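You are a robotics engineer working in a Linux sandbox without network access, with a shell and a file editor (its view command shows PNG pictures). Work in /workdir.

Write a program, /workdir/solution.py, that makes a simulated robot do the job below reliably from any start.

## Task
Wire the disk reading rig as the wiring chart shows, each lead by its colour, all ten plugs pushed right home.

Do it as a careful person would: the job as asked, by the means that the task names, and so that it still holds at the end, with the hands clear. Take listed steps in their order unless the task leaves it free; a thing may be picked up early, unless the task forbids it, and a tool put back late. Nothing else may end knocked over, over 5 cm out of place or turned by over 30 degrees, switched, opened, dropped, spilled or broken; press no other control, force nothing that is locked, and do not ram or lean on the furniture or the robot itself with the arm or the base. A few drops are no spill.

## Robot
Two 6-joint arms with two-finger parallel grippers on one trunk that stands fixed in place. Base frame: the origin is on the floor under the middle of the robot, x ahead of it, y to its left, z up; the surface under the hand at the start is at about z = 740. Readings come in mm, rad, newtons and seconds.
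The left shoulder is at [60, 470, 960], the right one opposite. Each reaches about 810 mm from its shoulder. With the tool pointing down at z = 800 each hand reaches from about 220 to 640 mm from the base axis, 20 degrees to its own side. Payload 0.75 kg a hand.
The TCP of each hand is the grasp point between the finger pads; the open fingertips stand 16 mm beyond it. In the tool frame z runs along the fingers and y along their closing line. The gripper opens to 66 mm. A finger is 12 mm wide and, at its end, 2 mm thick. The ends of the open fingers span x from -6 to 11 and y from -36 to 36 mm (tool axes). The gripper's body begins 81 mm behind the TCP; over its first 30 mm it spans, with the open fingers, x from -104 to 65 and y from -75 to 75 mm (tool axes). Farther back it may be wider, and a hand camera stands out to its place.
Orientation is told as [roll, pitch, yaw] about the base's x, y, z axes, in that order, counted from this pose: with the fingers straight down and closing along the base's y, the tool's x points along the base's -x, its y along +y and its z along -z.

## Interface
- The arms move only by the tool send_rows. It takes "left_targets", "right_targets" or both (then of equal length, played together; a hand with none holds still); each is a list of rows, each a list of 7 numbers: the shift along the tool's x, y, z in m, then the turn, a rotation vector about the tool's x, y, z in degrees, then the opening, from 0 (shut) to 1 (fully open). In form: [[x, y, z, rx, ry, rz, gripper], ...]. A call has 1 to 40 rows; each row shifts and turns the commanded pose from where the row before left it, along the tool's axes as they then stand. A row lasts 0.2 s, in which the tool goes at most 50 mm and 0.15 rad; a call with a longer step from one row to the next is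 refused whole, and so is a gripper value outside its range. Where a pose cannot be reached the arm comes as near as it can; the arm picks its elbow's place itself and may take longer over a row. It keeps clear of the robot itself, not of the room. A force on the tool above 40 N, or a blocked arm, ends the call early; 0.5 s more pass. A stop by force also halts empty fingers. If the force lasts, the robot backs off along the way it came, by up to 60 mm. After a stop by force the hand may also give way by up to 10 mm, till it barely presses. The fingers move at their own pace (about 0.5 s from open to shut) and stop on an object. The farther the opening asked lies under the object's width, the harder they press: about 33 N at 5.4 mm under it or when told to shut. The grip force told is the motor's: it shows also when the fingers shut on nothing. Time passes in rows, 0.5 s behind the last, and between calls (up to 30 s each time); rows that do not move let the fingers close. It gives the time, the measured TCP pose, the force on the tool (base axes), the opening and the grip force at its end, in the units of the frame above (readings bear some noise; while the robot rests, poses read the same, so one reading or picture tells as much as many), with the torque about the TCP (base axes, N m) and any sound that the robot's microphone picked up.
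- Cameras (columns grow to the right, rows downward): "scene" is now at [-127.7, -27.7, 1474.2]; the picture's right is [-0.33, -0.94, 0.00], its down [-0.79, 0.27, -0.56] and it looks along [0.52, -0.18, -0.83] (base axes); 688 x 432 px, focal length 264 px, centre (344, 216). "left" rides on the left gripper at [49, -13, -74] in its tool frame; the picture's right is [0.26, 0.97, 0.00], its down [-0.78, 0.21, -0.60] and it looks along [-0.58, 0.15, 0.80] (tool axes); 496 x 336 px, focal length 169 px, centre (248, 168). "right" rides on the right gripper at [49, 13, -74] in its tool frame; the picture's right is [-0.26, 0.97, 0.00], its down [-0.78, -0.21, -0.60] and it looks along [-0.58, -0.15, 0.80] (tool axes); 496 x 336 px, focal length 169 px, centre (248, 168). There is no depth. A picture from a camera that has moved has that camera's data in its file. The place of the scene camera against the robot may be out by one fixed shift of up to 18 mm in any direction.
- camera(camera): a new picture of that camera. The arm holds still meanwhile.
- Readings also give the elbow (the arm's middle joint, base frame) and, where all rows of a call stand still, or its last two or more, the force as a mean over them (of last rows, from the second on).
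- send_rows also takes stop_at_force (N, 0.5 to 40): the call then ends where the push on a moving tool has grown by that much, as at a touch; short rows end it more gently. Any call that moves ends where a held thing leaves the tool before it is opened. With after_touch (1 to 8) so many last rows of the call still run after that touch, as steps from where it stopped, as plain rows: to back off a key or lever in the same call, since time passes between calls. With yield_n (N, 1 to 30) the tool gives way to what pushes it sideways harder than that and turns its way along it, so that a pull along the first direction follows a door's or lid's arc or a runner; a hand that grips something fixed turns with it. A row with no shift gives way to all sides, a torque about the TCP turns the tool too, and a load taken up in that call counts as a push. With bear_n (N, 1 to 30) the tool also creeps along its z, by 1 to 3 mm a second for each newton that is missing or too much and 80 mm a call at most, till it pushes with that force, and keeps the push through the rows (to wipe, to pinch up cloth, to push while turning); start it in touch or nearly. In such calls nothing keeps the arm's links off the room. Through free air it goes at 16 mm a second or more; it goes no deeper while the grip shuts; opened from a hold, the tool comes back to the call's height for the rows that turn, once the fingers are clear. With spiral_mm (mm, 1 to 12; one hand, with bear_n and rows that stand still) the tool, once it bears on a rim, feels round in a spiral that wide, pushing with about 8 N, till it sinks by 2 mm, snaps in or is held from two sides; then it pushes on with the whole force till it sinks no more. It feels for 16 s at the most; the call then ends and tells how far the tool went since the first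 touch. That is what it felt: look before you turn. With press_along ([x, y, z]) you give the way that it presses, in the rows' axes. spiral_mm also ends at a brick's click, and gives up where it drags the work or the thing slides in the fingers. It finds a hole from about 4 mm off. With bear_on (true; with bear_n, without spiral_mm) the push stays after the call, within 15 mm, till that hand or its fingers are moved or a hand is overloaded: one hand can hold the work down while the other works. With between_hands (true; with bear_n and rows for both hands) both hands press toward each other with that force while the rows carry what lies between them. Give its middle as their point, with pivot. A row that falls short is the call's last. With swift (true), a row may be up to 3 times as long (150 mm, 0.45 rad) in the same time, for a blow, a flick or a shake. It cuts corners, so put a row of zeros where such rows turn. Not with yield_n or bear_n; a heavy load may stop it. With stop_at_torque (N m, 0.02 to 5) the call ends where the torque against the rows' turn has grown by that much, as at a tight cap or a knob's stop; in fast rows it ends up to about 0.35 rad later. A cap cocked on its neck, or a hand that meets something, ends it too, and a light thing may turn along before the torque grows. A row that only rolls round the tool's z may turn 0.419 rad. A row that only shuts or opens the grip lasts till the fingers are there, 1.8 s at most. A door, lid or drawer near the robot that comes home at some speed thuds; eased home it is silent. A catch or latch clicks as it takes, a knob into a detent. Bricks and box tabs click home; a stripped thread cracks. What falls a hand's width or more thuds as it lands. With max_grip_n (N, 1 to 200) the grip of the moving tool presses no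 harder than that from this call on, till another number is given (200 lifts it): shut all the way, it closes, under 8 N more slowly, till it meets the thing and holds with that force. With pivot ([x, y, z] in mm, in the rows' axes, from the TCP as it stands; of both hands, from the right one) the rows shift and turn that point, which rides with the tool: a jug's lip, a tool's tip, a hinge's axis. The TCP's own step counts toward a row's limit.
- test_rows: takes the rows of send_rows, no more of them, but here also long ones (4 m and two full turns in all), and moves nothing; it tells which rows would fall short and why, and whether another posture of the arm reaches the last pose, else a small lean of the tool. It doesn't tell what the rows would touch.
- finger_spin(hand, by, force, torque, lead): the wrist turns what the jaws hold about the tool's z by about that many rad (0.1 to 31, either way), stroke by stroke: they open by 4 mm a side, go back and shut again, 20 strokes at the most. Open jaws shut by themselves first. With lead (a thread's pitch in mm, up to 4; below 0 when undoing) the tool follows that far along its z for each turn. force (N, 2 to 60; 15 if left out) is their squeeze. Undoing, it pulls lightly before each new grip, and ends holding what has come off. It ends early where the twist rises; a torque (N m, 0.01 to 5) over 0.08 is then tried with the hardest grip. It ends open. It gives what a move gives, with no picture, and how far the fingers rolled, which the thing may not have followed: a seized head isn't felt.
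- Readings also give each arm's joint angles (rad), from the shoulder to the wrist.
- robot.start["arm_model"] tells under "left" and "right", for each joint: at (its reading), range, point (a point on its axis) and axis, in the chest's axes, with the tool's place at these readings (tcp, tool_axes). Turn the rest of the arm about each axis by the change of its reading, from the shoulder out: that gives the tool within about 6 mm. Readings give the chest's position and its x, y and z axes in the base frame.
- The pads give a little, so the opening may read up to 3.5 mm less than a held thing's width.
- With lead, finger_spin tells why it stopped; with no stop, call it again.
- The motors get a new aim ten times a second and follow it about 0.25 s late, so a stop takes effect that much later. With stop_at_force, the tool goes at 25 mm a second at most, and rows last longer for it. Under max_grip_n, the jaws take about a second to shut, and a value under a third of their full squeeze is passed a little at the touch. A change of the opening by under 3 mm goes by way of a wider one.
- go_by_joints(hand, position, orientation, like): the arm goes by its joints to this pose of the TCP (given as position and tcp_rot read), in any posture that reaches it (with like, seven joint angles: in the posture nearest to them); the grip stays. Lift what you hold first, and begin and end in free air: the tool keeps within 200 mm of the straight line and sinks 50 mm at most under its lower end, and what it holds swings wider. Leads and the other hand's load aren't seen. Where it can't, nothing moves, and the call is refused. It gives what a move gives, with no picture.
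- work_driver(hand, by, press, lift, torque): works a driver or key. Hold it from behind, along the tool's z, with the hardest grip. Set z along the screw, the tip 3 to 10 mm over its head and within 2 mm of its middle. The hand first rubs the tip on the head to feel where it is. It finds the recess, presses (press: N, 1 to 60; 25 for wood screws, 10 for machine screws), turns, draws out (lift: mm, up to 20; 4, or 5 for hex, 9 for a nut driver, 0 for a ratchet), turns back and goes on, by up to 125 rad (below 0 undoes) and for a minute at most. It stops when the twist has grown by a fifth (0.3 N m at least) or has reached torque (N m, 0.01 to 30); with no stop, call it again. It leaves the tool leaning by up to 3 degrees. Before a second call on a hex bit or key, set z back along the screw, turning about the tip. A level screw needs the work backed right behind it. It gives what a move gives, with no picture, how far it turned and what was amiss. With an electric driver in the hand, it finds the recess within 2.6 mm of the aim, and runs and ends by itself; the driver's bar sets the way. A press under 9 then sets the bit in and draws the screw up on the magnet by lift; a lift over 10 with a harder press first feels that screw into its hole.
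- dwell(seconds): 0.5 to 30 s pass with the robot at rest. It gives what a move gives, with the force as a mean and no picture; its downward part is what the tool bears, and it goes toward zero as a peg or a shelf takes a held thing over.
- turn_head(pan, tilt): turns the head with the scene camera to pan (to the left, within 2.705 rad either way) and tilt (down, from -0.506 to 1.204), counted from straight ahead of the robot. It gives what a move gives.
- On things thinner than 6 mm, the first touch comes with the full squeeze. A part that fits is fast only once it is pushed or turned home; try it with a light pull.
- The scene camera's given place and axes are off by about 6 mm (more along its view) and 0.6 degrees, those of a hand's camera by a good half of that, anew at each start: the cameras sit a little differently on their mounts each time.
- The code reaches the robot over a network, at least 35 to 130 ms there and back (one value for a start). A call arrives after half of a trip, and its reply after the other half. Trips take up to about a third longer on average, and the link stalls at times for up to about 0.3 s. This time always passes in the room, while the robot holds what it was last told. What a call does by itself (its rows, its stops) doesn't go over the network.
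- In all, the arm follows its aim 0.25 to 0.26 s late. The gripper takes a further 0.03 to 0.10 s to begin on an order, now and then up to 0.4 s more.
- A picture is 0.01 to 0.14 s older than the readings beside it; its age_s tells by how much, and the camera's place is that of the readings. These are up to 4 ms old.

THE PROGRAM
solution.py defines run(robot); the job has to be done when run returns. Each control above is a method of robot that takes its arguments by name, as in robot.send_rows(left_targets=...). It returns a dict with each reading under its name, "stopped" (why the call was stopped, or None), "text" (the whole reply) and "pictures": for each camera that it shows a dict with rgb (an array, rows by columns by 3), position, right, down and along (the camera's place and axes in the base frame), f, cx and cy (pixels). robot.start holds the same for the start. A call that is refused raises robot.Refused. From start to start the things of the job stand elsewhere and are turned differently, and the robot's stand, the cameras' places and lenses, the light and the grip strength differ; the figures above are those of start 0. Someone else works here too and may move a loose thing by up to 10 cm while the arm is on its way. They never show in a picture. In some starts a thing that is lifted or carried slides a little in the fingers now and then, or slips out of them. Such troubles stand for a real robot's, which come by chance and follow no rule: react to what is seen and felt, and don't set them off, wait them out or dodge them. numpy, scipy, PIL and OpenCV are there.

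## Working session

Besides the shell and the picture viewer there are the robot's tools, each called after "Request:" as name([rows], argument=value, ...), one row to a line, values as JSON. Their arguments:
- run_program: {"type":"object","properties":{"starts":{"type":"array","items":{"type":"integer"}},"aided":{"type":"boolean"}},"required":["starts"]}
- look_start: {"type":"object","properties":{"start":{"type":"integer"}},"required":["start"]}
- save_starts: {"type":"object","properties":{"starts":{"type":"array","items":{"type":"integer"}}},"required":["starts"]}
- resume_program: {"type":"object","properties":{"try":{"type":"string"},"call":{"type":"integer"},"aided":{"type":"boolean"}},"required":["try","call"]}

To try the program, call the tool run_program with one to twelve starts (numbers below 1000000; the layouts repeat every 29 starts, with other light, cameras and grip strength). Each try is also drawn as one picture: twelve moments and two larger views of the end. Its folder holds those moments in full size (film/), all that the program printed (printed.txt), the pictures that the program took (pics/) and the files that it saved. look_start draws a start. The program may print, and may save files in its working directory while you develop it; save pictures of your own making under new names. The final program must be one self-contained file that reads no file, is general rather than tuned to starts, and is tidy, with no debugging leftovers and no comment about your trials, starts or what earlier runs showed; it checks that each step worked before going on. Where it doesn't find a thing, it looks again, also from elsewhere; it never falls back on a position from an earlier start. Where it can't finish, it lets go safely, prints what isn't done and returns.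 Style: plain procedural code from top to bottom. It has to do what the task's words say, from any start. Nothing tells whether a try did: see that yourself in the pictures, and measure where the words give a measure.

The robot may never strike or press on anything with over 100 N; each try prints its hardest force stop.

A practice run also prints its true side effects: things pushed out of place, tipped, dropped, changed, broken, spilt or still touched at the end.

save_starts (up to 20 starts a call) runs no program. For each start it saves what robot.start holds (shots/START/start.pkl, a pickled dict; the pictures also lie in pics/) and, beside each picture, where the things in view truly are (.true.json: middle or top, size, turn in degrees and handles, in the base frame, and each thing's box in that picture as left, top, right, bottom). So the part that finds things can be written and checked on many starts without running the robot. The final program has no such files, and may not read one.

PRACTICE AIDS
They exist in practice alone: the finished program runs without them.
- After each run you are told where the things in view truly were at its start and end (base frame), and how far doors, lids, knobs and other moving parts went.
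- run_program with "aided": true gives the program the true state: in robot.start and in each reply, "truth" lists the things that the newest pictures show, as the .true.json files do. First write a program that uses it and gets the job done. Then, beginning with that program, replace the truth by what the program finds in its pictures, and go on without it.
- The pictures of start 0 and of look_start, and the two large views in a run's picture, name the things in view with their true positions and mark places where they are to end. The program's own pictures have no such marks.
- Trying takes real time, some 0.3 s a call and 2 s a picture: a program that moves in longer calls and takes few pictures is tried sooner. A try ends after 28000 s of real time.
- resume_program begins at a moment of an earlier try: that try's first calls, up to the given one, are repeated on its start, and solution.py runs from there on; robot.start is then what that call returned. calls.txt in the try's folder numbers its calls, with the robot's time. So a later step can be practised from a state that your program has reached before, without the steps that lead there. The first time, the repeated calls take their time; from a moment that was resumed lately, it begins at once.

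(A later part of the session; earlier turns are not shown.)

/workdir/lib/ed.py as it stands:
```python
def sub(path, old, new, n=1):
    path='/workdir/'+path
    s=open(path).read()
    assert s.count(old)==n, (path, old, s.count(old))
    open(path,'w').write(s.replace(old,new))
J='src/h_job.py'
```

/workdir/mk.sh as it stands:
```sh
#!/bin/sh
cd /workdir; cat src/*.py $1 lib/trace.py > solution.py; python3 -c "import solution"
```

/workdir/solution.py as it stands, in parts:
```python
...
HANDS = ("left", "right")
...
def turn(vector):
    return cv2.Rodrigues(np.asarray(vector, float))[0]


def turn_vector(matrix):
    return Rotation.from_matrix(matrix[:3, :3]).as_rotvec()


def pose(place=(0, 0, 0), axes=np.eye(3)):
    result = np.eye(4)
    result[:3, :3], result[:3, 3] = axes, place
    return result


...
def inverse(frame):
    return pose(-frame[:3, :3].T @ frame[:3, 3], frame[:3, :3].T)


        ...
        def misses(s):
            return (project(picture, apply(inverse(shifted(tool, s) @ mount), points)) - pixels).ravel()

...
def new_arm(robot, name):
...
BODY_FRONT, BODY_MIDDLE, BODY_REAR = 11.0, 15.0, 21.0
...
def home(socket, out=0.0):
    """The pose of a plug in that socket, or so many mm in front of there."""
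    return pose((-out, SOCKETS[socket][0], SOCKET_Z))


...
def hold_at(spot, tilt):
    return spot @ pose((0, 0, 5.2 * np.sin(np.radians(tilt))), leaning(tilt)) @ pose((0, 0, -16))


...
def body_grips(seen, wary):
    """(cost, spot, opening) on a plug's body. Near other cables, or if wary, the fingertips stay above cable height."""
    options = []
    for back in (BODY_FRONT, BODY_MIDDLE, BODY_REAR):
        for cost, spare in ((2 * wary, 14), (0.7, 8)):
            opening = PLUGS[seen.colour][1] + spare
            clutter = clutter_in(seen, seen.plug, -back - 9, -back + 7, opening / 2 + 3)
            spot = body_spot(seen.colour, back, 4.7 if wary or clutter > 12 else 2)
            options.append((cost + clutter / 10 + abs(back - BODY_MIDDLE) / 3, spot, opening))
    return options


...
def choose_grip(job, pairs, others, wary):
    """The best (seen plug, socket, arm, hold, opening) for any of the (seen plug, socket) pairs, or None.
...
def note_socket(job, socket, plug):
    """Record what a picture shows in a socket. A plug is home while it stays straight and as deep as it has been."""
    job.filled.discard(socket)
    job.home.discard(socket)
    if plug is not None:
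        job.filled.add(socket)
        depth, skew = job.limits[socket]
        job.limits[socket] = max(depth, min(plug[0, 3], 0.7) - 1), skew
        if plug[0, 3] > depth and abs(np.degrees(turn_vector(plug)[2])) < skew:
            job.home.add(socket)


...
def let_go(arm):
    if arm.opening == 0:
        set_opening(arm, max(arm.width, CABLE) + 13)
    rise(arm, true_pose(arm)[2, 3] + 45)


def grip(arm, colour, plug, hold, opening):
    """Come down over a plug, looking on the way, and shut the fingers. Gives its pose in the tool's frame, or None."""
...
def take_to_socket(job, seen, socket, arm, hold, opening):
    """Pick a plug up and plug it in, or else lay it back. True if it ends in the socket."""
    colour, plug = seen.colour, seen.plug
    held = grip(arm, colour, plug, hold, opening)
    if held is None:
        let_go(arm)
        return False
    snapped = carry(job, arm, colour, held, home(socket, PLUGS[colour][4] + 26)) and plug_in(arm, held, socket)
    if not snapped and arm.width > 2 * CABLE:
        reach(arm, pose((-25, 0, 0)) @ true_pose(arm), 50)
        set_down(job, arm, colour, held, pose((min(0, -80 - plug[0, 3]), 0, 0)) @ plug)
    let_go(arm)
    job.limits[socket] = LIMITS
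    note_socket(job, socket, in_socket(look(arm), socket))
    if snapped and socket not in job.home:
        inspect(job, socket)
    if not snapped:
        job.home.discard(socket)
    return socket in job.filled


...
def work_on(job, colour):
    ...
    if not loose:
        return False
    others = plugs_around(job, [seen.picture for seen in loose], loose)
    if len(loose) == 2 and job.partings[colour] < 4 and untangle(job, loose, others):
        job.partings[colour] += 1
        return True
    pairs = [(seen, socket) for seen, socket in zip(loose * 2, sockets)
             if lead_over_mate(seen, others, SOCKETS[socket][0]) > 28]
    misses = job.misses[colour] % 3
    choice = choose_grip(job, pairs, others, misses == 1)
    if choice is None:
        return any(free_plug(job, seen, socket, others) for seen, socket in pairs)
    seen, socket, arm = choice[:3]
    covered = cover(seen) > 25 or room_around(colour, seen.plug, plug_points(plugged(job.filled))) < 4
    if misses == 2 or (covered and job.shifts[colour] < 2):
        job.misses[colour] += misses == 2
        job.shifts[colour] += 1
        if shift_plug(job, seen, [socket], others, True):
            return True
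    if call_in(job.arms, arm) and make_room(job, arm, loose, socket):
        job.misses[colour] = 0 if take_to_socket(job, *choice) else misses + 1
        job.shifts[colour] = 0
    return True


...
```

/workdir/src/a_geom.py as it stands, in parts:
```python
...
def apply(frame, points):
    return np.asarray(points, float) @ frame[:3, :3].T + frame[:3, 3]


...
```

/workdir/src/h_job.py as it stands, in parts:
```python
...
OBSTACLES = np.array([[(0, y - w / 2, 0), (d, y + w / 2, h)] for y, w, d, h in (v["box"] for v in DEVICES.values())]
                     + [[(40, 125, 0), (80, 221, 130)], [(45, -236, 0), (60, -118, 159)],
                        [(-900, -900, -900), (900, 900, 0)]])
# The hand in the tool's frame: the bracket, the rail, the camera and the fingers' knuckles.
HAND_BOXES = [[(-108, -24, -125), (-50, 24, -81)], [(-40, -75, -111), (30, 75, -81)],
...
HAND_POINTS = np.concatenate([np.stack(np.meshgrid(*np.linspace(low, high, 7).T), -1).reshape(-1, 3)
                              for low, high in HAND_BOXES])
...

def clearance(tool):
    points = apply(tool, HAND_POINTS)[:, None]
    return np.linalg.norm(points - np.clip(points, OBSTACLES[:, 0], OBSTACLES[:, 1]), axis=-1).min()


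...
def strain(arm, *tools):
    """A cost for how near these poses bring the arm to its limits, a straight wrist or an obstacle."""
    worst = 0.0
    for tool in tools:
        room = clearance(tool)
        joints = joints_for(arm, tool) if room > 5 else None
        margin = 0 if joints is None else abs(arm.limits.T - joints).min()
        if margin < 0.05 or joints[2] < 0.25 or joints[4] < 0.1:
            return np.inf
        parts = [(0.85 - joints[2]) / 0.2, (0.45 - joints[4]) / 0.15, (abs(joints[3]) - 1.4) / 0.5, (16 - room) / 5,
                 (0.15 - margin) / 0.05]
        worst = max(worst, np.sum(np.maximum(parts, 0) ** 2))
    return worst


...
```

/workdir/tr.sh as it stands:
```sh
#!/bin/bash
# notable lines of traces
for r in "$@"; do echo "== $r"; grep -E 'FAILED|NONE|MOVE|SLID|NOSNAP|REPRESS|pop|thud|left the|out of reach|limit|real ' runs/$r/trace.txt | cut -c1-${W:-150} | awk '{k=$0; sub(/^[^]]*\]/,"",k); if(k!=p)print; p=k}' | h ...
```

```bash
cd /workdir && grep -h "robot's body" runs/020_start45/trace.txt | cut -c1-420 | sed -n '1p;4p'; cat > e.py <<'E'
exec(open('lib/ed.py').read())
sub(J,'''    """Pick a plug up and plug it in, or else lay it back. True if it ends in the socket."""
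    colour, plug = seen.colour, seen.plug
    held = grip(arm, colour, plug, hold, opening)
    if held is None:
        let_go(arm)
        return False
''','''    """Pick a plug up and plug it in, or else lay it back. Shutting the fingers on the wrong thing counts two misses."""
    colour, plug = seen.colour, seen.plug
    held = grip(arm, colour, plug, hold, opening)
    if held is None:
        job.misses[colour] += 2 if arm.opening == 0 else 1
        let_go(arm)
        return
''')
sub(J,'''        job.home.discard(socket)
    return socket in job.filled
''','''        job.home.discard(socket)
    job.misses[colour] = 0 if socket in job.filled else job.misses[colour] + 1
''')
sub(J,'''    misses = job.misses[colour] % 3
    choice = choose_grip(job, pairs, others, misses == 1)
''','''    choice = choose_grip(job, pairs, others, job.misses[colour] > 0)
''')
sub(J,'''    if misses == 2 or (covered and job.shifts[colour] < 2):
        job.misses[colour] += misses == 2
''','''    if job.misses[colour] >= 2 or (covered and job.shifts[colour] < 2):
        job.misses[colour] = 0
''')
sub(J,'''        job.misses[colour] = 0 if take_to_socket(job, *choice) else misses + 1
''','''        take_to_socket(job, *choice)
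''')
sub(J,'''abs(back - BODY_MIDDLE) / 3, spot''','''abs(back - (BODY_REAR if wary else BODY_MIDDLE)) / 3, spot''')
E
python3 e.py; cat > x.py <<'E'


def run(robot):
    for name in HANDS[1:]:
        arm=new_arm(robot,name);arm.aim=arm.read
        for z in (0.3,20):
          for tilt,hd in ((0,0),(20,0),(10,45),(10,-45)):
            out=[]
            for y in (-450,-330,-200,-100,0,80):
                ps=[hold_at(pose((x,y,740+zz),turn((0,0,np.radians(hd)))),tilt) for x,zz in [(340,120)]+[(x,z) for x in range(340,150,-10)]]
                steps=[inverse(a)@b for a,b in zip([arm.aim]+ps,ps)]
                rows=[[*(s[:3,3]/1000).tolist(),*np.degrees(turn_vector(s)).tolist(),0.3] for s in steps]
                t=robot.test_rows(**{name+'_targets':rows})['text']
                import re
                m=re.search(r'rows? (\d+)[^:(]*: ([^;]*)',t)
                out.append('%d:%s'%(y,'%d %s'%(360-10*int(m.group(1)),m.group(2)[-12:]) if m else t[:20]))
            print(z,tilt,hd,' | '.join(out))
    print(t[:400])
E
cat src/*.py x.py > solution.py
```

```text
[361 572s]   REPLY right hand out of reach, approached as far as the arm can: row 3 (row 3: the arm would meet the robot's body; short by 8.0 mm and 0.0 rad)
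[754 1196s]   REPLY right hand out of reach, approached as far as the arm can: row 1 (row 1: the arm would meet the robot's body; short by 4.0 mm and 0.0 rad)
```

Request:
run_program(starts=[16], aided=true)

```text
start 16: the program ran to its end; ended at 5 s after 48 calls; force stops 0; side effects: none; picture: runs/021_start16/film.png
truly, at the start (base frame, mm): yellow network lead middle [286.0, 185.0, 743.0]; yellow network plug middle [388.0, 150.0, 746.0], turned -123.0 degrees; yellow network plug middle [359.0, 106.0, 746.0], turned -123.0 degrees; blue data lead middle [297.0, 30.0, 743.0]; blue data plug middle [401.0, 44.0, 745.0], turned -96.0 degrees; blue data plug middle [395.0, -7.0, 745.0], turned -96.0 degrees; grey video lead middle [254.0, -58.0, 743.0]; grey video plug middle [359.0, -59.0, 746.0], turned -105.0 degrees; grey video plug middle [346.0, -109.0, 746.0], turned -105.0 degrees; black power lead middle [252.0, -186.0, 743.0]; black power plug middle [358.0, -186.0, 746.0], turned -104.0 degrees; black power plug middle [345.0, -236.0, 746.0], turned -104.0 degrees; red power lead middle [289.0, -373.0, 743.0]; red power plug middle [374.0, -311.0, 746.0], turned -69.0 degrees; red power plug middle [393.0, -360.0, 746.0], turned -69.0 degrees; wiring chart middle [700.0, 42.0, 906.0], turned -91.0 degrees
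truly, at the end (base frame, mm): yellow network lead middle [286.0, 185.0, 743.0]; yellow network plug middle [388.0, 150.0, 746.0], turned -123.0 degrees; yellow network plug middle [359.0, 106.0, 746.0], turned -123.0 degrees; blue data lead middle [297.0, 30.0, 743.0]; blue data plug middle [401.0, 44.0, 745.0], turned -96.0 degrees; blue data plug middle [395.0, -7.0, 745.0], turned -96.0 degrees; grey video lead middle [254.0, -58.0, 743.0]; grey video plug middle [359.0, -59.0, 746.0], turned -105.0 degrees; grey video plug middle [346.0, -109.0, 746.0], turned -105.0 degrees; black power lead middle [252.0, -186.0, 743.0]; black power plug middle [358.0, -186.0, 746.0], turned -104.0 degrees; black power plug middle [345.0, -236.0, 746.0], turned -104.0 degrees; red power lead middle [289.0, -373.0, 743.0]; red power plug middle [374.0, -311.0, 746.0], turned -69.0 degrees; red power plug middle [393.0, -360.0, 746.0], turned -69.0 degrees; wiring chart middle [700.0, 42.0, 906.0], turned -91.0 degrees
0.3 0 0 -450:230 robot's body | -330:230 robot's body | -200:230 robot's body | -100:220 robot's body | 0:350 he other arm | 80:350 he other arm
0.3 20 0 -450:340 this posture | -330:260 robot's body | -200:260 robot's body | -100:260 robot's body | 0:260 robot's body | 80:350 he other arm
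0.3 10 45 -450:240 robot's body | -330:240 robot's body | -200:240 robot's body | -100:240 robot's body | 0:350 he other arm | 80:350 he other arm
0.3 10 -45 -450:240 robot's body | -330:240 robot's body | -200:240 robot's body | -100:240 robot's body | 0:350 he other arm | 80:350 he other arm
20 0 0 -450:220 robot's body | -330:200 robot's body | -200:200 robot's body | -100:190 robot's body | 0:350 he other arm | 80:350 he other arm
20 20 0 -450:340 this posture | -330:260 robot's body | -200:260 robot's body | -100:260 robot's body | 0:250 robot's body | 80:350 he other arm
20 10 45 -450:240 robot's body | -330:240 robot's body | -200:240 robot's body | -100:240 robot's body | 0:350 he other arm | 80:350 he other arm
20 10 -45 -450:240 robot's body | -330:240 robot's body | -200:240 robot's body | -100:240 robot's body | 0:350 he other arm | 80:350 he other arm
right hand would fall short: row 1, 2, 3, 4, 5, 6, 7, 8, 9, 10, 11, 12, 13, 14, 15, 16, 17, 18, 19, 20 (row 1: the arm would meet the other arm; short by 177.0 mm and 0.419 rad; no clear posture reaches the last pose from here)
```

```bash
cd /workdir && cat > e.py <<'E'
exec(open('lib/ed.py').read())
sub(J,'''# The hand in the tool's frame:''','''PLATFORM = np.array([[(-900, -900, 0), (168, 900, 835)]])  # the robot's own body, in the base frame
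# The hand in the tool's frame:''')
sub(J,'''def clearance(tool):
    points = apply(tool, HAND_POINTS)[:, None]
    return np.linalg.norm(points - np.clip(points, OBSTACLES[:, 0], OBSTACLES[:, 1]), axis=-1).min()
''','''def clearance(tool, boxes=OBSTACLES):
    points = apply(tool, HAND_POINTS)[:, None]
    return np.linalg.norm(points - np.clip(points, boxes[:, 0], boxes[:, 1]), axis=-1).min()
''')
sub(J,'''        room = clearance(tool)
''','''        room = min(clearance(tool), clearance(arm.rig @ tool, PLATFORM))
''')
E
python3 e.py && ./mk.sh
```

```text
(no output)
```

Request:
run_program(starts=[134,163,45,74,94,72,102,67,69,32,60,87])

```text
start 134: the program ran to its end; ended at 659 s after 465 calls; force stops 0; side effects: none; picture: runs/022_start134/film.png
truly, at the start (base frame, mm): yellow network lead middle [372.0, 306.0, 743.0]; yellow network plug middle [478.0, 322.0, 746.0], turned -95.0 degrees; yellow network plug middle [473.0, 270.0, 746.0], turned -95.0 degrees; blue data lead middle [373.0, 145.0, 744.0]; blue data plug middle [466.0, 201.0, 745.0], turned -74.0 degrees; blue data plug middle [473.0, 150.0, 745.0], turned -72.0 degrees; grey video lead middle [385.0, 118.0, 743.0]; grey video plug middle [489.0, 99.0, 746.0], turned -114.0 degrees; grey video plug middle [467.0, 52.0, 746.0], turned -115.0 degrees; black power lead middle [349.0, -38.0, 745.0]; black power plug middle [436.0, 2.0, 746.0], turned -89.0 degrees; black power plug middle [437.0, -50.0, 746.0], turned -89.0 degrees; red power lead middle [273.0, -109.0, 740.0]; red power plug middle [368.0, -64.0, 746.0], turned -79.0 degrees; red power plug middle [378.0, -115.0, 746.0], turned -79.0 degrees
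truly, at the end (base frame, mm): yellow network lead middle [446.0, 269.0, 765.0]; yellow network plug middle [539.0, 368.0, 780.0], turned -90.0 degrees; yellow network plug middle [538.0, 170.0, 780.0], turned -90.0 degrees; blue data lead middle [437.0, 187.0, 760.0]; blue data plug middle [535.0, 244.0, 780.0], turned -90.0 degrees; blue data plug middle [536.0, 132.0, 780.0], turned -90.0 degrees; grey video lead middle [437.0, -9.0, 763.0]; grey video plug middle [535.0, 49.0, 781.0], turned -90.0 degrees; grey video plug middle [535.0, -68.0, 780.0], turned -90.0 degrees; black power lead middle [449.0, -98.0, 773.0]; black power plug middle [537.0, 3.0, 780.0], turned -90.0 degrees; black power plug middle [537.0, -178.0, 780.0], turned -91.0 degrees; red power lead middle [437.0, -171.0, 762.0]; red power plug middle [536.0, -118.0, 780.0], turned -89.0 degrees; red power plug middle [537.0, -212.0, 780.0], turned -90.0 degrees; pink t-shirt middle [427.0, -606.0, 768.0], its own corners (two of the hem, then the upper outer ends) [[364.0, -588.0, 742.0], [393.0, -675.0, 742.0], [423.0, -702.0, 741.0], [383.0, -524.0, 741.0]], the middle of its top edge [527.0, -627.0, 742.0], 20% lying open
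All ten plugs are home.

start 163: the program ran to its end; ended at 607 s after 414 calls; force stops 0; side effects: none; picture: runs/022_start163/film.png
truly, at the start (base frame, mm): yellow network lead middle [372.0, 306.0, 743.0]; yellow network plug middle [478.0, 322.0, 746.0], turned -95.0 degrees; yellow network plug middle [473.0, 270.0, 746.0], turned -95.0 degrees; blue data lead middle [373.0, 145.0, 744.0]; blue data plug middle [466.0, 201.0, 745.0], turned -74.0 degrees; blue data plug middle [473.0, 150.0, 745.0], turned -72.0 degrees; grey video lead middle [385.0, 118.0, 743.0]; grey video plug middle [489.0, 99.0, 746.0], turned -114.0 degrees; grey video plug middle [467.0, 52.0, 746.0], turned -115.0 degrees; black power lead middle [349.0, -38.0, 745.0]; black power plug middle [436.0, 2.0, 746.0], turned -89.0 degrees; black power plug middle [437.0, -50.0, 746.0], turned -89.0 degrees; red power lead middle [273.0, -109.0, 740.0]; red power plug middle [368.0, -64.0, 746.0], turned -79.0 degrees; red power plug middle [378.0, -115.0, 746.0], turned -79.0 degrees
truly, at the end (base frame, mm): yellow network lead middle [445.0, 269.0, 765.0]; yellow network plug middle [539.0, 368.0, 780.0], turned -90.0 degrees; yellow network plug middle [538.0, 170.0, 780.0], turned -90.0 degrees; blue data lead middle [437.0, 187.0, 761.0]; blue data plug middle [535.0, 244.0, 780.0], turned -90.0 degrees; blue data plug middle [535.0, 132.0, 780.0], turned -90.0 degrees; grey video lead middle [436.0, -10.0, 764.0]; grey video plug middle [535.0, 49.0, 780.0], turned -90.0 degrees; grey video plug middle [535.0, -68.0, 780.0], turned -90.0 degrees; black power lead middle [450.0, -97.0, 768.0]; black power plug middle [537.0, 3.0, 780.0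], turned -90.0 degrees; black power plug middle [537.0, -178.0, 780.0], turned -90.0 degrees; red power lead middle [437.0, -165.0, 761.0]; red power plug middle [537.0, -118.0, 780.0], turned -90.0 degrees; red power plug middle [537.0, -212.0, 780.0], turned -90.0 degrees; pink t-shirt middle [427.0, -606.0, 768.0], its own corners (two of the hem, then the upper outer ends) [[364.0, -588.0, 742.0], [393.0, -675.0, 742.0], [423.0, -702.0, 741.0], [383.0, -524.0, 741.0]], the middle of its top edge [527.0, -627.0, 742.0], 20% lying open
All ten plugs are home.

start 45: the program ran to its end; ended at 447 s after 309 calls; force stops 0; side effects: none; picture: runs/022_start45/film.png
truly, at the start (base frame, mm): yellow network lead middle [286.0, 185.0, 743.0]; yellow network plug middle [388.0, 150.0, 746.0], turned -123.0 degrees; yellow network plug middle [359.0, 106.0, 746.0], turned -123.0 degrees; blue data lead middle [297.0, 30.0, 743.0]; blue data plug middle [401.0, 44.0, 745.0], turned -96.0 degrees; blue data plug middle [395.0, -7.0, 745.0], turned -96.0 degrees; grey video lead middle [254.0, -58.0, 743.0]; grey video plug middle [359.0, -59.0, 746.0], turned -105.0 degrees; grey video plug middle [346.0, -109.0, 746.0], turned -105.0 degrees; black power lead middle [252.0, -186.0, 743.0]; black power plug middle [358.0, -186.0, 746.0], turned -104.0 degrees; black power plug middle [345.0, -236.0, 746.0], turned -104.0 degrees; red power lead middle [289.0, -373.0, 743.0]; red power plug middle [374.0, -311.0, 746.0], turned -69.0 degrees; red power plug middle [393.0, -360.0, 746.0], turned -69.0 degrees
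truly, at the end (base frame, mm): yellow network lead middle [345.0, 119.0, 765.0]; yellow network plug middle [439.0, 218.0, 780.0], turned -90.0 degrees; yellow network plug middle [439.0, 20.0, 780.0], turned -90.0 degrees; blue data lead middle [337.0, 38.0, 761.0]; blue data plug middle [436.0, 94.0, 780.0], turned -90.0 degrees; blue data plug middle [435.0, -18.0, 780.0], turned -90.0 degrees; grey video lead middle [336.0, -160.0, 763.0]; grey video plug middle [435.0, -101.0, 780.0], turned -90.0 degrees; grey video plug middle [435.0, -218.0, 780.0], turned -90.0 degrees; black power lead middle [343.0, -237.0, 764.0]; black power plug middle [437.0, -147.0, 780.0], turned -90.0 degrees; black power plug middle [437.0, -328.0, 780.0], turned -90.0 degrees; red power lead middle [337.0, -315.0, 760.0]; red power plug middle [437.0, -268.0, 780.0], turned -90.0 degrees; red power plug middle [437.0, -362.0, 780.0], turned -90.0 degrees
All ten plugs are home.

start 74: the program ran to its end; ended at 455 s after 314 calls; force stops 0; side effects: none; picture: runs/022_start74/film.png
truly, at the start (base frame, mm): yellow network lead middle [286.0, 185.0, 743.0]; yellow network plug middle [387.0, 150.0, 746.0], turned -123.0 degrees; yellow network plug middle [359.0, 106.0, 746.0], turned -123.0 degrees; blue data lead middle [297.0, 30.0, 743.0]; blue data plug middle [401.0, 45.0, 745.0], turned -96.0 degrees; blue data plug middle [395.0, -7.0, 745.0], turned -96.0 degrees; grey video lead middle [254.0, -58.0, 743.0]; grey video plug middle [359.0, -59.0, 746.0], turned -105.0 degrees; grey video plug middle [346.0, -109.0, 746.0], turned -105.0 degrees; black power lead middle [252.0, -186.0, 743.0]; black power plug middle [358.0, -186.0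, 746.0], turned -104.0 degrees; black power plug middle [345.0, -236.0, 746.0], turned -104.0 degrees; red power lead middle [289.0, -373.0, 743.0]; red power plug middle [374.0, -311.0, 746.0], turned -69.0 degrees; red power plug middle [394.0, -360.0, 746.0], turned -69.0 degrees; wiring chart middle [700.0, 42.0, 906.0], turned -91.0 degrees
truly, at the end (base frame, mm): yellow network lead middle [345.0, 120.0, 765.0]; yellow network plug middle [438.0, 218.0, 780.0], turned -90.0 degrees; yellow network plug middle [438.0, 20.0, 781.0], turned -90.0 degrees; blue data lead middle [337.0, 38.0, 761.0]; blue data plug middle [435.0, 94.0, 780.0], turned -90.0 degrees; blue data plug middle [435.0, -18.0, 780.0], turned -90.0 degrees; grey video lead middle [336.0, -159.0, 764.0]; grey video plug middle [435.0, -101.0, 780.0], turned -90.0 degrees; grey video plug middle [436.0, -218.0, 780.0], turned -90.0 degrees; black power lead middle [343.0, -237.0, 764.0]; black power plug middle [437.0, -147.0, 780.0], turned -90.0 degrees; black power plug middle [437.0, -328.0, 780.0], turned -90.0 degrees; red power lead middle [337.0, -315.0, 761.0]; red power plug middle [437.0, -268.0, 780.0], turned -90.0 degrees; red power plug middle [437.0, -362.0, 780.0], turned -90.0 degrees
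All ten plugs are home.

start 94: the program ran to its end; ended at 574 s after 396 calls; force stops 0; side effects: none; picture: runs/022_start94/film.png
truly, at the start (base frame, mm): yellow network lead middle [350.0, 179.0, 744.0]; yellow network plug middle [459.0, 210.0, 746.0], turned -87.0 degrees; yellow network plug middle [449.0, 153.0, 747.0], turned -88.0 degrees; blue data lead middle [363.0, 98.0, 744.0]; blue data plug middle [461.0, 111.0, 745.0], turned -99.0 degrees; blue data plug middle [466.0, 62.0, 745.0], turned -98.0 degrees; grey video lead middle [363.0, -94.0, 743.0]; grey video plug middle [435.0, -18.0, 746.0], turned -58.0 degrees; grey video plug middle [463.0, -62.0, 746.0], turned -58.0 degrees; black power lead middle [354.0, -192.0, 744.0]; black power plug middle [455.0, -157.0, 746.0], turned -84.0 degrees; black power plug middle [457.0, -208.0, 746.0], turned -86.0 degrees; red power lead middle [383.0, -264.0, 743.0]; red power plug middle [489.0, -256.0, 746.0], turned -99.0 degrees; red power plug middle [479.0, -307.0, 746.0], turned -100.0 degrees
truly, at the end (base frame, mm): yellow network lead middle [447.0, 168.0, 760.0]; yellow network plug middle [539.0, 268.0, 780.0], turned -90.0 degrees; yellow network plug middle [539.0, 70.0, 780.0], turned -90.0 degrees; blue data lead middle [437.0, 88.0, 762.0]; blue data plug middle [535.0, 144.0, 780.0], turned -90.0 degrees; blue data plug middle [536.0, 32.0, 780.0], turned -90.0 degrees; grey video lead middle [437.0, -110.0, 762.0]; grey video plug middle [535.0, -51.0, 780.0], turned -90.0 degrees; grey video plug middle [535.0, -168.0, 780.0], turned -90.0 degrees; black power lead middle [442.0, -187.0, 764.0]; black power plug middle [536.0, -97.0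, 780.0], turned -89.0 degrees; black power plug middle [537.0, -278.0, 780.0], turned -91.0 degrees; red power lead middle [437.0, -265.0, 761.0]; red power plug middle [536.0, -218.0, 780.0], turned -90.0 degrees; red power plug middle [537.0, -312.0, 780.0], turned -90.0 degrees
All ten plugs are home.

start 72: the program ran to its end; ended at 1037 s after 724 calls; force stops 0; side effects: none; picture: runs/022_start72/film.png
truly, at the start (base frame, mm): yellow network lead middle [309.0, 260.0, 744.0]; yellow network plug middle [395.0, 323.0, 746.0], turned -66.0 degrees; yellow network plug middle [417.0, 274.0, 747.0], turned -69.0 degrees; blue data lead middle [388.0, 209.0, 743.0]; blue data plug middle [486.0, 246.0, 745.0], turned -84.0 degrees; blue data plug middle [492.0, 194.0, 745.0], turned -84.0 degrees; grey video lead middle [374.0, 53.0, 743.0]; grey video plug middle [450.0, 125.0, 746.0], turned -66.0 degrees; grey video plug middle [475.0, 78.0, 746.0], turned -58.0 degrees; black power lead middle [391.0, 42.0, 744.0]; black power plug middle [490.0, 9.0, 746.0], turned -124.0 degrees; black power plug middle [460.0, -41.0, 746.0], turned -127.0 degrees; red power lead middle [367.0, -176.0, 743.0]; red power plug middle [462.0, -130.0, 746.0], turned -78.0 degrees; red power plug middle [472.0, -180.0, 746.0], turned -78.0 degrees
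truly, at the end (base frame, mm): yellow network lead middle [446.0, 268.0, 764.0]; yellow network plug middle [538.0, 368.0, 780.0], turned -90.0 degrees; yellow network plug middle [538.0, 170.0, 780.0], turned -90.0 degrees; blue data lead middle [435.0, 191.0, 763.0]; blue data plug middle [535.0, 244.0, 780.0], turned -90.0 degrees; blue data plug middle [536.0, 132.0, 780.0], turned -90.0 degrees; grey video lead middle [437.0, -10.0, 760.0]; grey video plug middle [535.0, 49.0, 780.0], turned -90.0 degrees; grey video plug middle [535.0, -68.0, 780.0], turned -90.0 degrees; black power lead middle [443.0, -85.0, 765.0]; black power plug middle [537.0, 3.0, 780.0], turned -90.0 degrees; black power plug middle [537.0, -178.0, 780.0], turned -91.0 degrees; red power lead middle [437.0, -165.0, 761.0]; red power plug middle [537.0, -118.0, 780.0], turned -90.0 degrees; red power plug middle [537.0, -212.0, 780.0], turned -90.0 degrees; pink t-shirt middle [427.0, -606.0, 768.0], its own corners (two of the hem, then the upper outer ends) [[364.0, -588.0, 742.0], [393.0, -675.0, 742.0], [423.0, -702.0, 741.0], [383.0, -524.0, 741.0]], the middle of its top edge [527.0, -627.0, 742.0], 20% lying open
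All ten plugs are home.

start 102: the program ran to its end; ended at 776 s after 524 calls; force stops 0; side effects: none; picture: runs/022_start102/film.png
truly, at the start (base frame, mm): yellow network lead middle [299.0, 206.0, 744.0]; yellow network plug middle [401.0, 246.0, 746.0], turned -83.0 degrees; yellow network plug middle [403.0, 196.0, 747.0], turned -80.0 degrees; blue data lead middle [326.0, 136.0, 744.0]; blue data plug middle [429.0, 157.0, 745.0], turned -93.0 degrees; blue data plug middle [427.0, 105.0, 745.0], turned -94.0 degrees; grey video lead middle [299.0, -43.0, 743.0]; grey video plug middle [384.0, 18.0, 746.0], turned -69.0 degrees; grey video plug middle [403.0, -30.0, 746.0], turned -69.0 degrees; black power lead middle [343.0, -84.0, 744.0]; black power plug middle [448.0, -72.0, 746.0], turned -98.0 degrees; black power plug middle [441.0, -124.0, 746.0], turned -98.0 degrees; red power lead middle [329.0, -297.0, 743.0]; red power plug middle [417.0, -239.0, 746.0], turned -71.0 degrees; red power plug middle [434.0, -288.0, 746.0], turned -71.0 degrees
truly, at the end (base frame, mm): yellow network lead middle [397.0, 169.0, 762.0]; yellow network plug middle [488.0, 268.0, 780.0], turned -90.0 degrees; yellow network plug middle [489.0, 70.0, 780.0], turned -90.0 degrees; blue data lead middle [386.0, 88.0, 762.0]; blue data plug middle [486.0, 144.0, 780.0], turned -90.0 degrees; blue data plug middle [485.0, 32.0, 780.0], turned -91.0 degrees; grey video lead middle [387.0, -108.0, 761.0]; grey video plug middle [485.0, -51.0, 780.0], turned -90.0 degrees; grey video plug middle [485.0, -168.0, 781.0], turned -91.0 degrees; black power lead middle [392.0, -191.0, 768.0]; black power plug middle [487.0, -97.0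, 780.0], turned -90.0 degrees; black power plug middle [487.0, -278.0, 780.0], turned -91.0 degrees; red power lead middle [387.0, -265.0, 760.0]; red power plug middle [487.0, -218.0, 780.0], turned -90.0 degrees; red power plug middle [487.0, -312.0, 780.0], turned -90.0 degrees
All ten plugs are home.

start 67: the program ran to its end; ended at 471 s after 331 calls; force stops 0; side effects: none; picture: runs/022_start67/film.png
truly, at the start (base frame, mm): yellow network lead middle [262.0, 277.0, 743.0]; yellow network plug middle [365.0, 306.0, 746.0], turned -88.0 degrees; yellow network plug middle [367.0, 254.0, 746.0], turned -88.0 degrees; blue data lead middle [276.0, 129.0, 743.0]; blue data plug middle [375.0, 164.0, 745.0], turned -85.0 degrees; blue data plug middle [380.0, 113.0, 745.0], turned -85.0 degrees; grey video lead middle [355.0, 128.0, 747.0]; grey video plug middle [461.0, 112.0, 746.0], turned -113.0 degrees; grey video plug middle [440.0, 65.0, 746.0], turned -113.0 degrees; black power lead middle [355.0, -4.0, 743.0]; black power plug middle [457.0, 24.0, 746.0], turned -89.0 degrees; black power plug middle [458.0, -28.0, 746.0], turned -89.0 degrees; red power lead middle [346.0, -245.0, 743.0]; red power plug middle [451.0, -245.0, 746.0], turned -104.0 degrees; red power plug middle [439.0, -295.0, 746.0], turned -104.0 degrees
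truly, at the end (base frame, mm): yellow network lead middle [395.0, 220.0, 764.0]; yellow network plug middle [488.0, 318.0, 780.0], turned -90.0 degrees; yellow network plug middle [488.0, 120.0, 780.0], turned -90.0 degrees; blue data lead middle [387.0, 138.0, 761.0]; blue data plug middle [485.0, 194.0, 780.0], turned -90.0 degrees; blue data plug middle [485.0, 82.0, 780.0], turned -90.0 degrees; grey video lead middle [385.0, -59.0, 767.0]; grey video plug middle [485.0, -1.0, 780.0], turned -90.0 degrees; grey video plug middle [486.0, -118.0, 780.0], turned -90.0 degrees; black power lead middle [393.0, -137.0, 764.0]; black power plug middle [487.0, -47.0, 780.0], turned -90.0 degrees; black power plug middle [487.0, -228.0, 780.0], turned -91.0 degrees; red power lead middle [387.0, -215.0, 761.0]; red power plug middle [487.0, -168.0, 780.0], turned -90.0 degrees; red power plug middle [487.0, -262.0, 780.0], turned -90.0 degrees; pink t-shirt middle [377.0, -656.0, 768.0], its own corners (two of the hem, then the upper outer ends) [[314.0, -638.0, 742.0], [343.0, -725.0, 742.0], [373.0, -752.0, 741.0], [333.0, -573.0, 741.0]], the middle of its top edge [477.0, -676.0, 742.0], 20% lying open
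All ten plugs are home.

start 69: the program ran to its end; ended at 498 s after 333 calls; force stops 0; side effects: none; picture: runs/022_start69/film.png
truly, at the start (base frame, mm): yellow network lead middle [260.0, 215.0, 743.0]; yellow network plug middle [363.0, 184.0, 746.0], turned -120.0 degrees; yellow network plug middle [337.0, 140.0, 746.0], turned -120.0 degrees; blue data lead middle [297.0, 68.0, 743.0]; blue data plug middle [402.0, 62.0, 745.0], turned -108.0 degrees; blue data plug middle [387.0, 12.0, 745.0], turned -108.0 degrees; grey video lead middle [347.0, -141.0, 744.0]; grey video plug middle [425.0, -71.0, 746.0], turned -63.0 degrees; grey video plug middle [449.0, -117.0, 746.0], turned -64.0 degrees; black power lead middle [348.0, -189.0, 744.0]; black power plug middle [451.0, -169.0, 746.0], turned -94.0 degrees; black power plug middle [449.0, -223.0, 746.0], turned -94.0 degrees; red power lead middle [340.0, -352.0, 743.0]; red power plug middle [427.0, -293.0, 746.0], turned -70.0 degrees; red power plug middle [445.0, -342.0, 746.0], turned -70.0 degrees
truly, at the end (base frame, mm): yellow network lead middle [395.0, 119.0, 765.0]; yellow network plug middle [489.0, 218.0, 780.0], turned -90.0 degrees; yellow network plug middle [489.0, 20.0, 780.0], turned -90.0 degrees; blue data lead middle [387.0, 38.0, 760.0]; blue data plug middle [485.0, 94.0, 780.0], turned -90.0 degrees; blue data plug middle [485.0, -18.0, 779.0], turned -90.0 degrees; grey video lead middle [394.0, -176.0, 765.0]; grey video plug middle [486.0, -101.0, 780.0], turned -90.0 degrees; grey video plug middle [485.0, -218.0, 780.0], turned -90.0 degrees; black power lead middle [403.0, -251.0, 760.0]; black power plug middle [487.0,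 -147.0, 780.0], turned -88.0 degrees; black power plug middle [487.0, -328.0, 780.0], turned -90.0 degrees; red power lead middle [387.0, -315.0, 761.0]; red power plug middle [487.0, -268.0, 780.0], turned -90.0 degrees; red power plug middle [487.0, -362.0, 780.0], turned -90.0 degrees
All ten plugs are home.

start 32: the program ran to its end; ended at 489 s after 335 calls; force stops 0; side effects: none; picture: runs/022_start32/film.png
truly, at the start (base frame, mm): yellow network lead middle [255.0, 249.0, 744.0]; yellow network plug middle [354.0, 293.0, 746.0], turned -80.0 degrees; yellow network plug middle [360.0, 239.0, 747.0], turned -81.0 degrees; blue data lead middle [300.0, 186.0, 743.0]; blue data plug middle [405.0, 185.0, 745.0], turned -106.0 degrees; blue data plug middle [392.0, 134.0, 745.0], turned -105.0 degrees; grey video lead middle [351.0, 89.0, 743.0]; grey video plug middle [456.0, 105.0, 746.0], turned -99.0 degrees; grey video plug middle [448.0, 53.0, 746.0], turned -99.0 degrees; black power lead middle [336.0, -24.0, 743.0]; black power plug middle [442.0, -23.0, 746.0], turned -103.0 degrees; black power plug middle [430.0, -73.0, 746.0], turned -103.0 degrees; red power lead middle [254.0, -166.0, 742.0]; red power plug middle [359.0, -156.0, 746.0], turned -99.0 degrees; red power plug middle [351.0, -207.0, 746.0], turned -99.0 degrees
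truly, at the end (base frame, mm): yellow network lead middle [395.0, 218.0, 765.0]; yellow network plug middle [489.0, 318.0, 780.0], turned -90.0 degrees; yellow network plug middle [488.0, 120.0, 780.0], turned -90.0 degrees; blue data lead middle [387.0, 138.0, 761.0]; blue data plug middle [485.0, 194.0, 780.0], turned -90.0 degrees; blue data plug middle [485.0, 82.0, 780.0], turned -90.0 degrees; grey video lead middle [386.0, -64.0, 761.0]; grey video plug middle [485.0, -1.0, 779.0], turned -90.0 degrees; grey video plug middle [485.0, -118.0, 780.0], turned -90.0 degrees; black power lead middle [393.0, -138.0, 763.0]; black power plug middle [487.0, -47.0, 780.0], turned -90.0 degrees; black power plug middle [487.0, -228.0, 780.0], turned -90.0 degrees; red power lead middle [387.0, -215.0, 760.0]; red power plug middle [487.0, -168.0, 780.0], turned -90.0 degrees; red power plug middle [487.0, -262.0, 780.0], turned -90.0 degrees; pink t-shirt middle [377.0, -656.0, 768.0], its own corners (two of the hem, then the upper outer ends) [[314.0, -638.0, 742.0], [343.0, -725.0, 742.0], [373.0, -752.0, 741.0], [333.0, -574.0, 741.0]], the middle of its top edge [477.0, -677.0, 742.0], 20% lying open
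All ten plugs are home.

start 60: the program ran to its end; ended at 497 s after 347 calls; force stops 0; side effects: none; picture: runs/022_start60/film.png
truly, at the start (base frame, mm): yellow network lead middle [366.0, 300.0, 743.0]; yellow network plug middle [471.0, 278.0, 746.0], turned -116.0 degrees; yellow network plug middle [448.0, 231.0, 746.0], turned -116.0 degrees; blue data lead middle [367.0, 81.0, 743.0]; blue data plug middle [469.0, 105.0, 745.0], turned -91.0 degrees; blue data plug middle [468.0, 53.0, 745.0], turned -91.0 degrees; grey video lead middle [357.0, -63.0, 744.0]; grey video plug middle [464.0, -29.0, 746.0], turned -87.0 degrees; grey video plug middle [452.0, -75.0, 746.0], turned -79.0 degrees; black power lead middle [351.0, -152.0, 745.0]; black power plug middle [449.0, -116.0, 746.0], turned -87.0 degrees; black power plug middle [458.0, -172.0, 746.0], turned -86.0 degrees; red power lead middle [391.0, -304.0, 743.0]; red power plug middle [468.0, -232.0, 746.0], turned -61.0 degrees; red power plug middle [493.0, -277.0, 746.0], turned -61.0 degrees
truly, at the end (base frame, mm): yellow network lead middle [446.0, 168.0, 764.0]; yellow network plug middle [539.0, 268.0, 780.0], turned -90.0 degrees; yellow network plug middle [539.0, 70.0, 780.0], turned -90.0 degrees; blue data lead middle [437.0, 88.0, 760.0]; blue data plug middle [535.0, 144.0, 780.0], turned -90.0 degrees; blue data plug middle [536.0, 32.0, 780.0], turned -90.0 degrees; grey video lead middle [437.0, -109.0, 760.0]; grey video plug middle [535.0, -51.0, 780.0], turned -90.0 degrees; grey video plug middle [535.0, -168.0, 780.0], turned -90.0 degrees; black power lead middle [443.0, -187.0, 765.0]; black power plug middle [537.0, -97.0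, 780.0], turned -90.0 degrees; black power plug middle [537.0, -278.0, 780.0], turned -90.0 degrees; red power lead middle [437.0, -265.0, 761.0]; red power plug middle [537.0, -218.0, 780.0], turned -90.0 degrees; red power plug middle [537.0, -312.0, 780.0], turned -90.0 degrees
All ten plugs are home.

start 87: the program ran to its end; ended at 510 s after 368 calls; force stops 0; side effects: none; picture: runs/022_start87/film.png
truly, at the start (base frame, mm): yellow network lead middle [325.0, 156.0, 743.0]; yellow network plug middle [409.0, 222.0, 746.0], turned -66.0 degrees; yellow network plug middle [430.0, 175.0, 746.0], turned -65.0 degrees; blue data lead middle [266.0, 102.0, 744.0]; blue data plug middle [371.0, 109.0, 745.0], turned -99.0 degrees; blue data plug middle [362.0, 57.0, 745.0], turned -101.0 degrees; grey video lead middle [353.0, -65.0, 746.0]; grey video plug middle [432.0, 6.0, 746.0], turned -62.0 degrees; grey video plug middle [457.0, -39.0, 746.0], turned -62.0 degrees; black power lead middle [299.0, -75.0, 743.0]; black power plug middle [401.0, -101.0, 746.0], turned -119.0 degrees; black power plug middle [376.0, -147.0, 746.0], turned -119.0 degrees; red power lead middle [290.0, -202.0, 743.0]; red power plug middle [388.0, -241.0, 746.0], turned -126.0 degrees; red power plug middle [357.0, -283.0, 746.0], turned -126.0 degrees
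truly, at the end (base frame, mm): yellow network lead middle [395.0, 168.0, 765.0]; yellow network plug middle [489.0, 268.0, 780.0], turned -90.0 degrees; yellow network plug middle [488.0, 70.0, 780.0], turned -90.0 degrees; blue data lead middle [387.0, 88.0, 761.0]; blue data plug middle [485.0, 144.0, 780.0], turned -90.0 degrees; blue data plug middle [486.0, 32.0, 780.0], turned -90.0 degrees; grey video lead middle [386.0, -110.0, 764.0]; grey video plug middle [486.0, -51.0, 780.0], turned -90.0 degrees; grey video plug middle [486.0, -168.0, 780.0], turned -90.0 degrees; black power lead middle [393.0, -187.0, 764.0]; black power plug middle [487.0, -97.0, 780.0], turned -90.0 degrees; black power plug middle [487.0, -278.0, 780.0], turned -90.0 degrees; red power lead middle [387.0, -265.0, 760.0]; red power plug middle [487.0, -218.0, 780.0], turned -90.0 degrees; red power plug middle [487.0, -312.0, 780.0], turned -90.0 degrees
All ten plugs are home.
```

```bash
cd /workdir; N=30 W=135 ./tr.sh $(ls runs | grep ^022) | grep -vE "untwist MOVE|real "
```

```text
== 022_start102
[71 103s] choose_move grey MOVE [-80.8 -13. 17.4] NONE
[71 103s] choose_move black MOVE [ -46.5 -110.7 -9.4] R tilt 20 back 15 [ -70. -170.7 -9.4]
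[92 136s] choose_move grey MOVE [-80.8 -13.3 17.9] NONE
[92 136s] choose_move black MOVE [ -75.1 -179.2 -32.8] R tilt 20 back 15 [ -70. -254.2 0. ]
[111 171s] choose_move grey MOVE [-75. -53.8 21.5] NONE
[111 171s] choose_move black MOVE [ -77.7 -266.7 -31.8] R tilt 20 back 15 [-135. -326.7 -31.8]
[132 207s] choose_move grey MOVE [-75.8 -62.3 33.8] NONE
[132 207s] choose_move black MOVE [-148.1 -332.4 -64.6] NONE
[165 258s] choose_move grey MOVE [-75.9 -63.4 33.4] R tilt 10 back 63 [-90. -33.4 33.4]
[186 291s] choose_move grey MOVE [-86.4 -38.9 47.6] R tilt 10 back 57 [-110. -23.9 45. ]
[202 317s] choose_grip NONE
[204 321s] choose_move black MOVE [-79.9 -33.6 38.2] R tilt 10 back 90 [-90. -78.6 38.2]
[221 347s] choose_grip NONE
[223 350s] choose_move grey MOVE [-115.8 -78.9 52.6] R tilt 10 back 51 [ -70. -123.9 52.6]
[241 378s] choose_grip NONE
[241 378s] choose_rake black MOVE rake [ -41.5 -143. 12.3] R ([ -35.1 -128.9 7.1 -7. -27.4 -28.1], [ -76.8 -170.7 7.1 -7. -27.4 -28.1])
[270 417s] check_hold [-4.5 -0.3 4. 0.1 -7.2 0. ] SLID [3.5 5.6 3. 5.6 3.9 5.4]
[326 502s] check_hold [-0.9 0.1 2.9 -0.4 -2.5 1.1] SLID [7.3 8.5 7.6 8.2 6.4 4.7]
[351 537s] choose_move yellow MOVE [-85.6 212.6 9.6] NONE
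[351 537s] choose_move blue MOVE [-58.8 119.4 -3.8] L tilt 20 back 15 [-70. 59.4 0. ]
[376 572s] choose_move yellow MOVE [-85.6 212.5 10.7] L tilt 20 back 15 [-70. 122.5 10.7]
== 022_start134
[62 88s] grip red FAILED width 12.40 (1.00, 0.91) q [1.8 0.5 0.3]
[75 106s] choose_move red MOVE [-168.8 -139. 75.6] R tilt 10 back 72 [-135. -169. 75.6]
[98 147s] grip red FAILED width 12.40 (1.00, 0.94) q [1.7 0.7 0.5]
[105 162s] choose_move red MOVE [-152. -165.8 85.6] R tilt 10 back 66 [-110. -195.8 85.6]
[206 315s] choose_swing blue MOVE swing ([-70. 119.4 16.3], [-62.7 67.7 17.6]) L ([-227.1 71.4 59.3], [-216.4 186.9 29.3])
[223 341s] choose_grip NONE
[225 345s] choose_move grey MOVE [-69. -37. -22.2] L tilt 30 back 15 [ -90. -157. -22.2]
[431 623s] push dock DATA from [ 8.8 -0.1 -0.2] to [ 0.2 -0.3 -0.6] [-17.8 5.8 7.8] 15.90 L NOSNAP
[435 627s] press_home REPRESS dock DATA True
== 022_start163
[62 86s] grip red FAILED width 12.90 (1.00, 0.92) q [1.7 0.4 0.4]
[75 104s] choose_move red MOVE [-174.9 -136.5 79.4] R tilt 10 back 67 [-160. -181.5 79.4]
[104 155s] check_hold [-8.8 -0.5 6.6 0.2 -7.7 0.3] SLID [6.6 9.7 8.6 9.8 5.4 9.6]
[104 155s] plug_in screen 12 V FAILED
[179 278s] check_hold [ 3.4 -0.1 1.3 0.1 -0.3 -0.5] SLID [5.2 5.4 1.9 4.2 5.9 2.8]
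[202 309s] choose_swing blue MOVE swing ([-70.2 119.3 16. ], [-62.9 67.5 17.1]) L ([-227.7 72. 59. ], [-216.6 187.7 29. ])
[219 334s] choose_grip NONE
[221 338s] choose_move grey MOVE [-64.5 -38.6 -22.7] L tilt 30 back 15 [ -90. -158.6 -22.7]
== 022_start32
[120 188s] choose_swing blue MOVE swing ([-80.8 146.7 -15.7], [-94. 96.6 -15. ]) NONE
[120 188s] choose_grip NONE
[122 194s] choose_move grey MOVE [-36. 16.6 -8.6] L tilt 20 back 15 [-70. -28.4 0. ]
[202 311s] choose_swing yellow MOVE swing ([-135. 260.2 10.7], [-129.7 204.3 6.5]) L ([-248.9 258.6 -3.7], [-233. 311.7 -23.7])
== 022_start45
[199 296s] choose_move yellow MOVE [-81.4 167.2 -33.3] L tilt 10 back 15 [-110. 182.2 -20. ]
== 022_start60
[72 109s] choose_move grey MOVE [-82. -59.6 8.4] NONE
[72 109s] choose_move black MOVE [ -79.6 -156.4 3.7] R tilt 20 back 15 [ -70. -246.4 0. ]
[97 149s] choose_move grey MOVE [-80.7 -61.7 17.8] R tilt 10 back 15 [ -70. -136.7 17.8]
[176 262s] choose_swing blue MOVE swing ([-67. 119.8 -0.5], [-68. 67.5 -1.3]) NONE
== 022_start67
[117 171s] choose_grip NONE
[119 177s] choose_move grey MOVE [-45.2 25.8 -20.6] L tilt 20 back 15 [-90. -49.2 -20.6]
== 022_start69
[70 106s] choose_move grey MOVE [-35.7 -48. 22.8] R tilt 20 back 15 [-90. -48. 22.8]
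[136 205s] choose_grip NONE
[138 208s] choose_move grey MOVE [-61.8 -45.9 44.8] R tilt 0 back 15 [-110. -60.9 -20. ]
== 022_start72
[75 110s] choose_move grey MOVE [-61.8 -2. 29.8] NONE
[75 110s] choose_move black MOVE [ -78.5 -132.3 -37. ] R tilt 10 back 15 [-160. -192.3 0. ]
[107 166s] choose_swing grey MOVE swing ([-85.3 45. 23.7], [-61.8 -3. 30.9]) L ([-195.9 7.5 26.6], [-174.6 79.1 -13.4])
[138 215s] choose_move grey MOVE [-55.8 -2.5 3. ] L tilt 40 back 15 [ -70. -152.5 -20. ]
[209 325s] plug_in computer 19 V FAILED
[312 472s] choose_swing yellow MOVE swing ([-144.4 241.7 24.1], [-122.1 191.5 19.9]) L ([-236.8 215.4 1.2], [-229.9 265.8 -18.8])
[502 721s] choose_grip NONE
[504 725s] choose_move grey MOVE [-16.6 164. 1.6] L tilt 20 back 144 [-135. -16. 1.6]
[513 754s]   REPLY heard: pop, pop
[601 872s] survey grey 1 () FAILED
[613 884s] choose_grip NONE
[615 888s] choose_move blue MOVE [-126.1 40.7 43.4] L tilt 20 back 63 [-160. 70.7 43.4]
[690 999s] push computer NET from [12.5 -0.3 1.4] to [ 0.1 -0.9 0.9] [-19.4 10. 7.1] 12.80 L NOSNAP
[694 1004s] press_home REPRESS computer NET True
== 022_start74
[198 296s] choose_move yellow MOVE [-81. 166.8 -32.8] L tilt 10 back 15 [-110. 181.8 -20. ]
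== 022_start87
[70 104s] choose_swing grey MOVE swing ([-49.4 26.7 24.9], [-24.6 -21.2 22.5]) R ([-199.4 -47.9 67.5], [-180.5 81.9 17.8])
[190 275s] choose_move yellow MOVE [-60.1 192.3 24.5] L tilt 20 back 15 [-110. 192.3 24.5]
[280 397s] plug_in switch 2 FAILED
== 022_start94
[20 34s] choose_swing black MOVE swing ([ -81.9 -140.6 6.4], [ -79.1 -192.9 4.3]) R ([-165.9 -142.1 -10.8], [-143.4 -110.4 -40.8])
[40 65s] choose_move black MOVE [ -78.3 -193.1 -12. ] R tilt 20 back 15 [-110. -178.1 -12. ]
[109 172s] choose_move grey MOVE [-72.8 -41.9 29.6] R tilt 20 back 15 [-110. -56.9 20. ]
[227 345s] choose_move yellow MOVE [-90.6 167. 0.6] NONE
[227 345s] choose_move blue MOVE [-69.7 75.8 -7.7] L tilt 30 back 15 [-70. 15.8 0. ]
[248 377s] choose_move yellow MOVE [-90.4 166.6 9.4] L tilt 20 back 15 [-110. 91.6 9.4]
```

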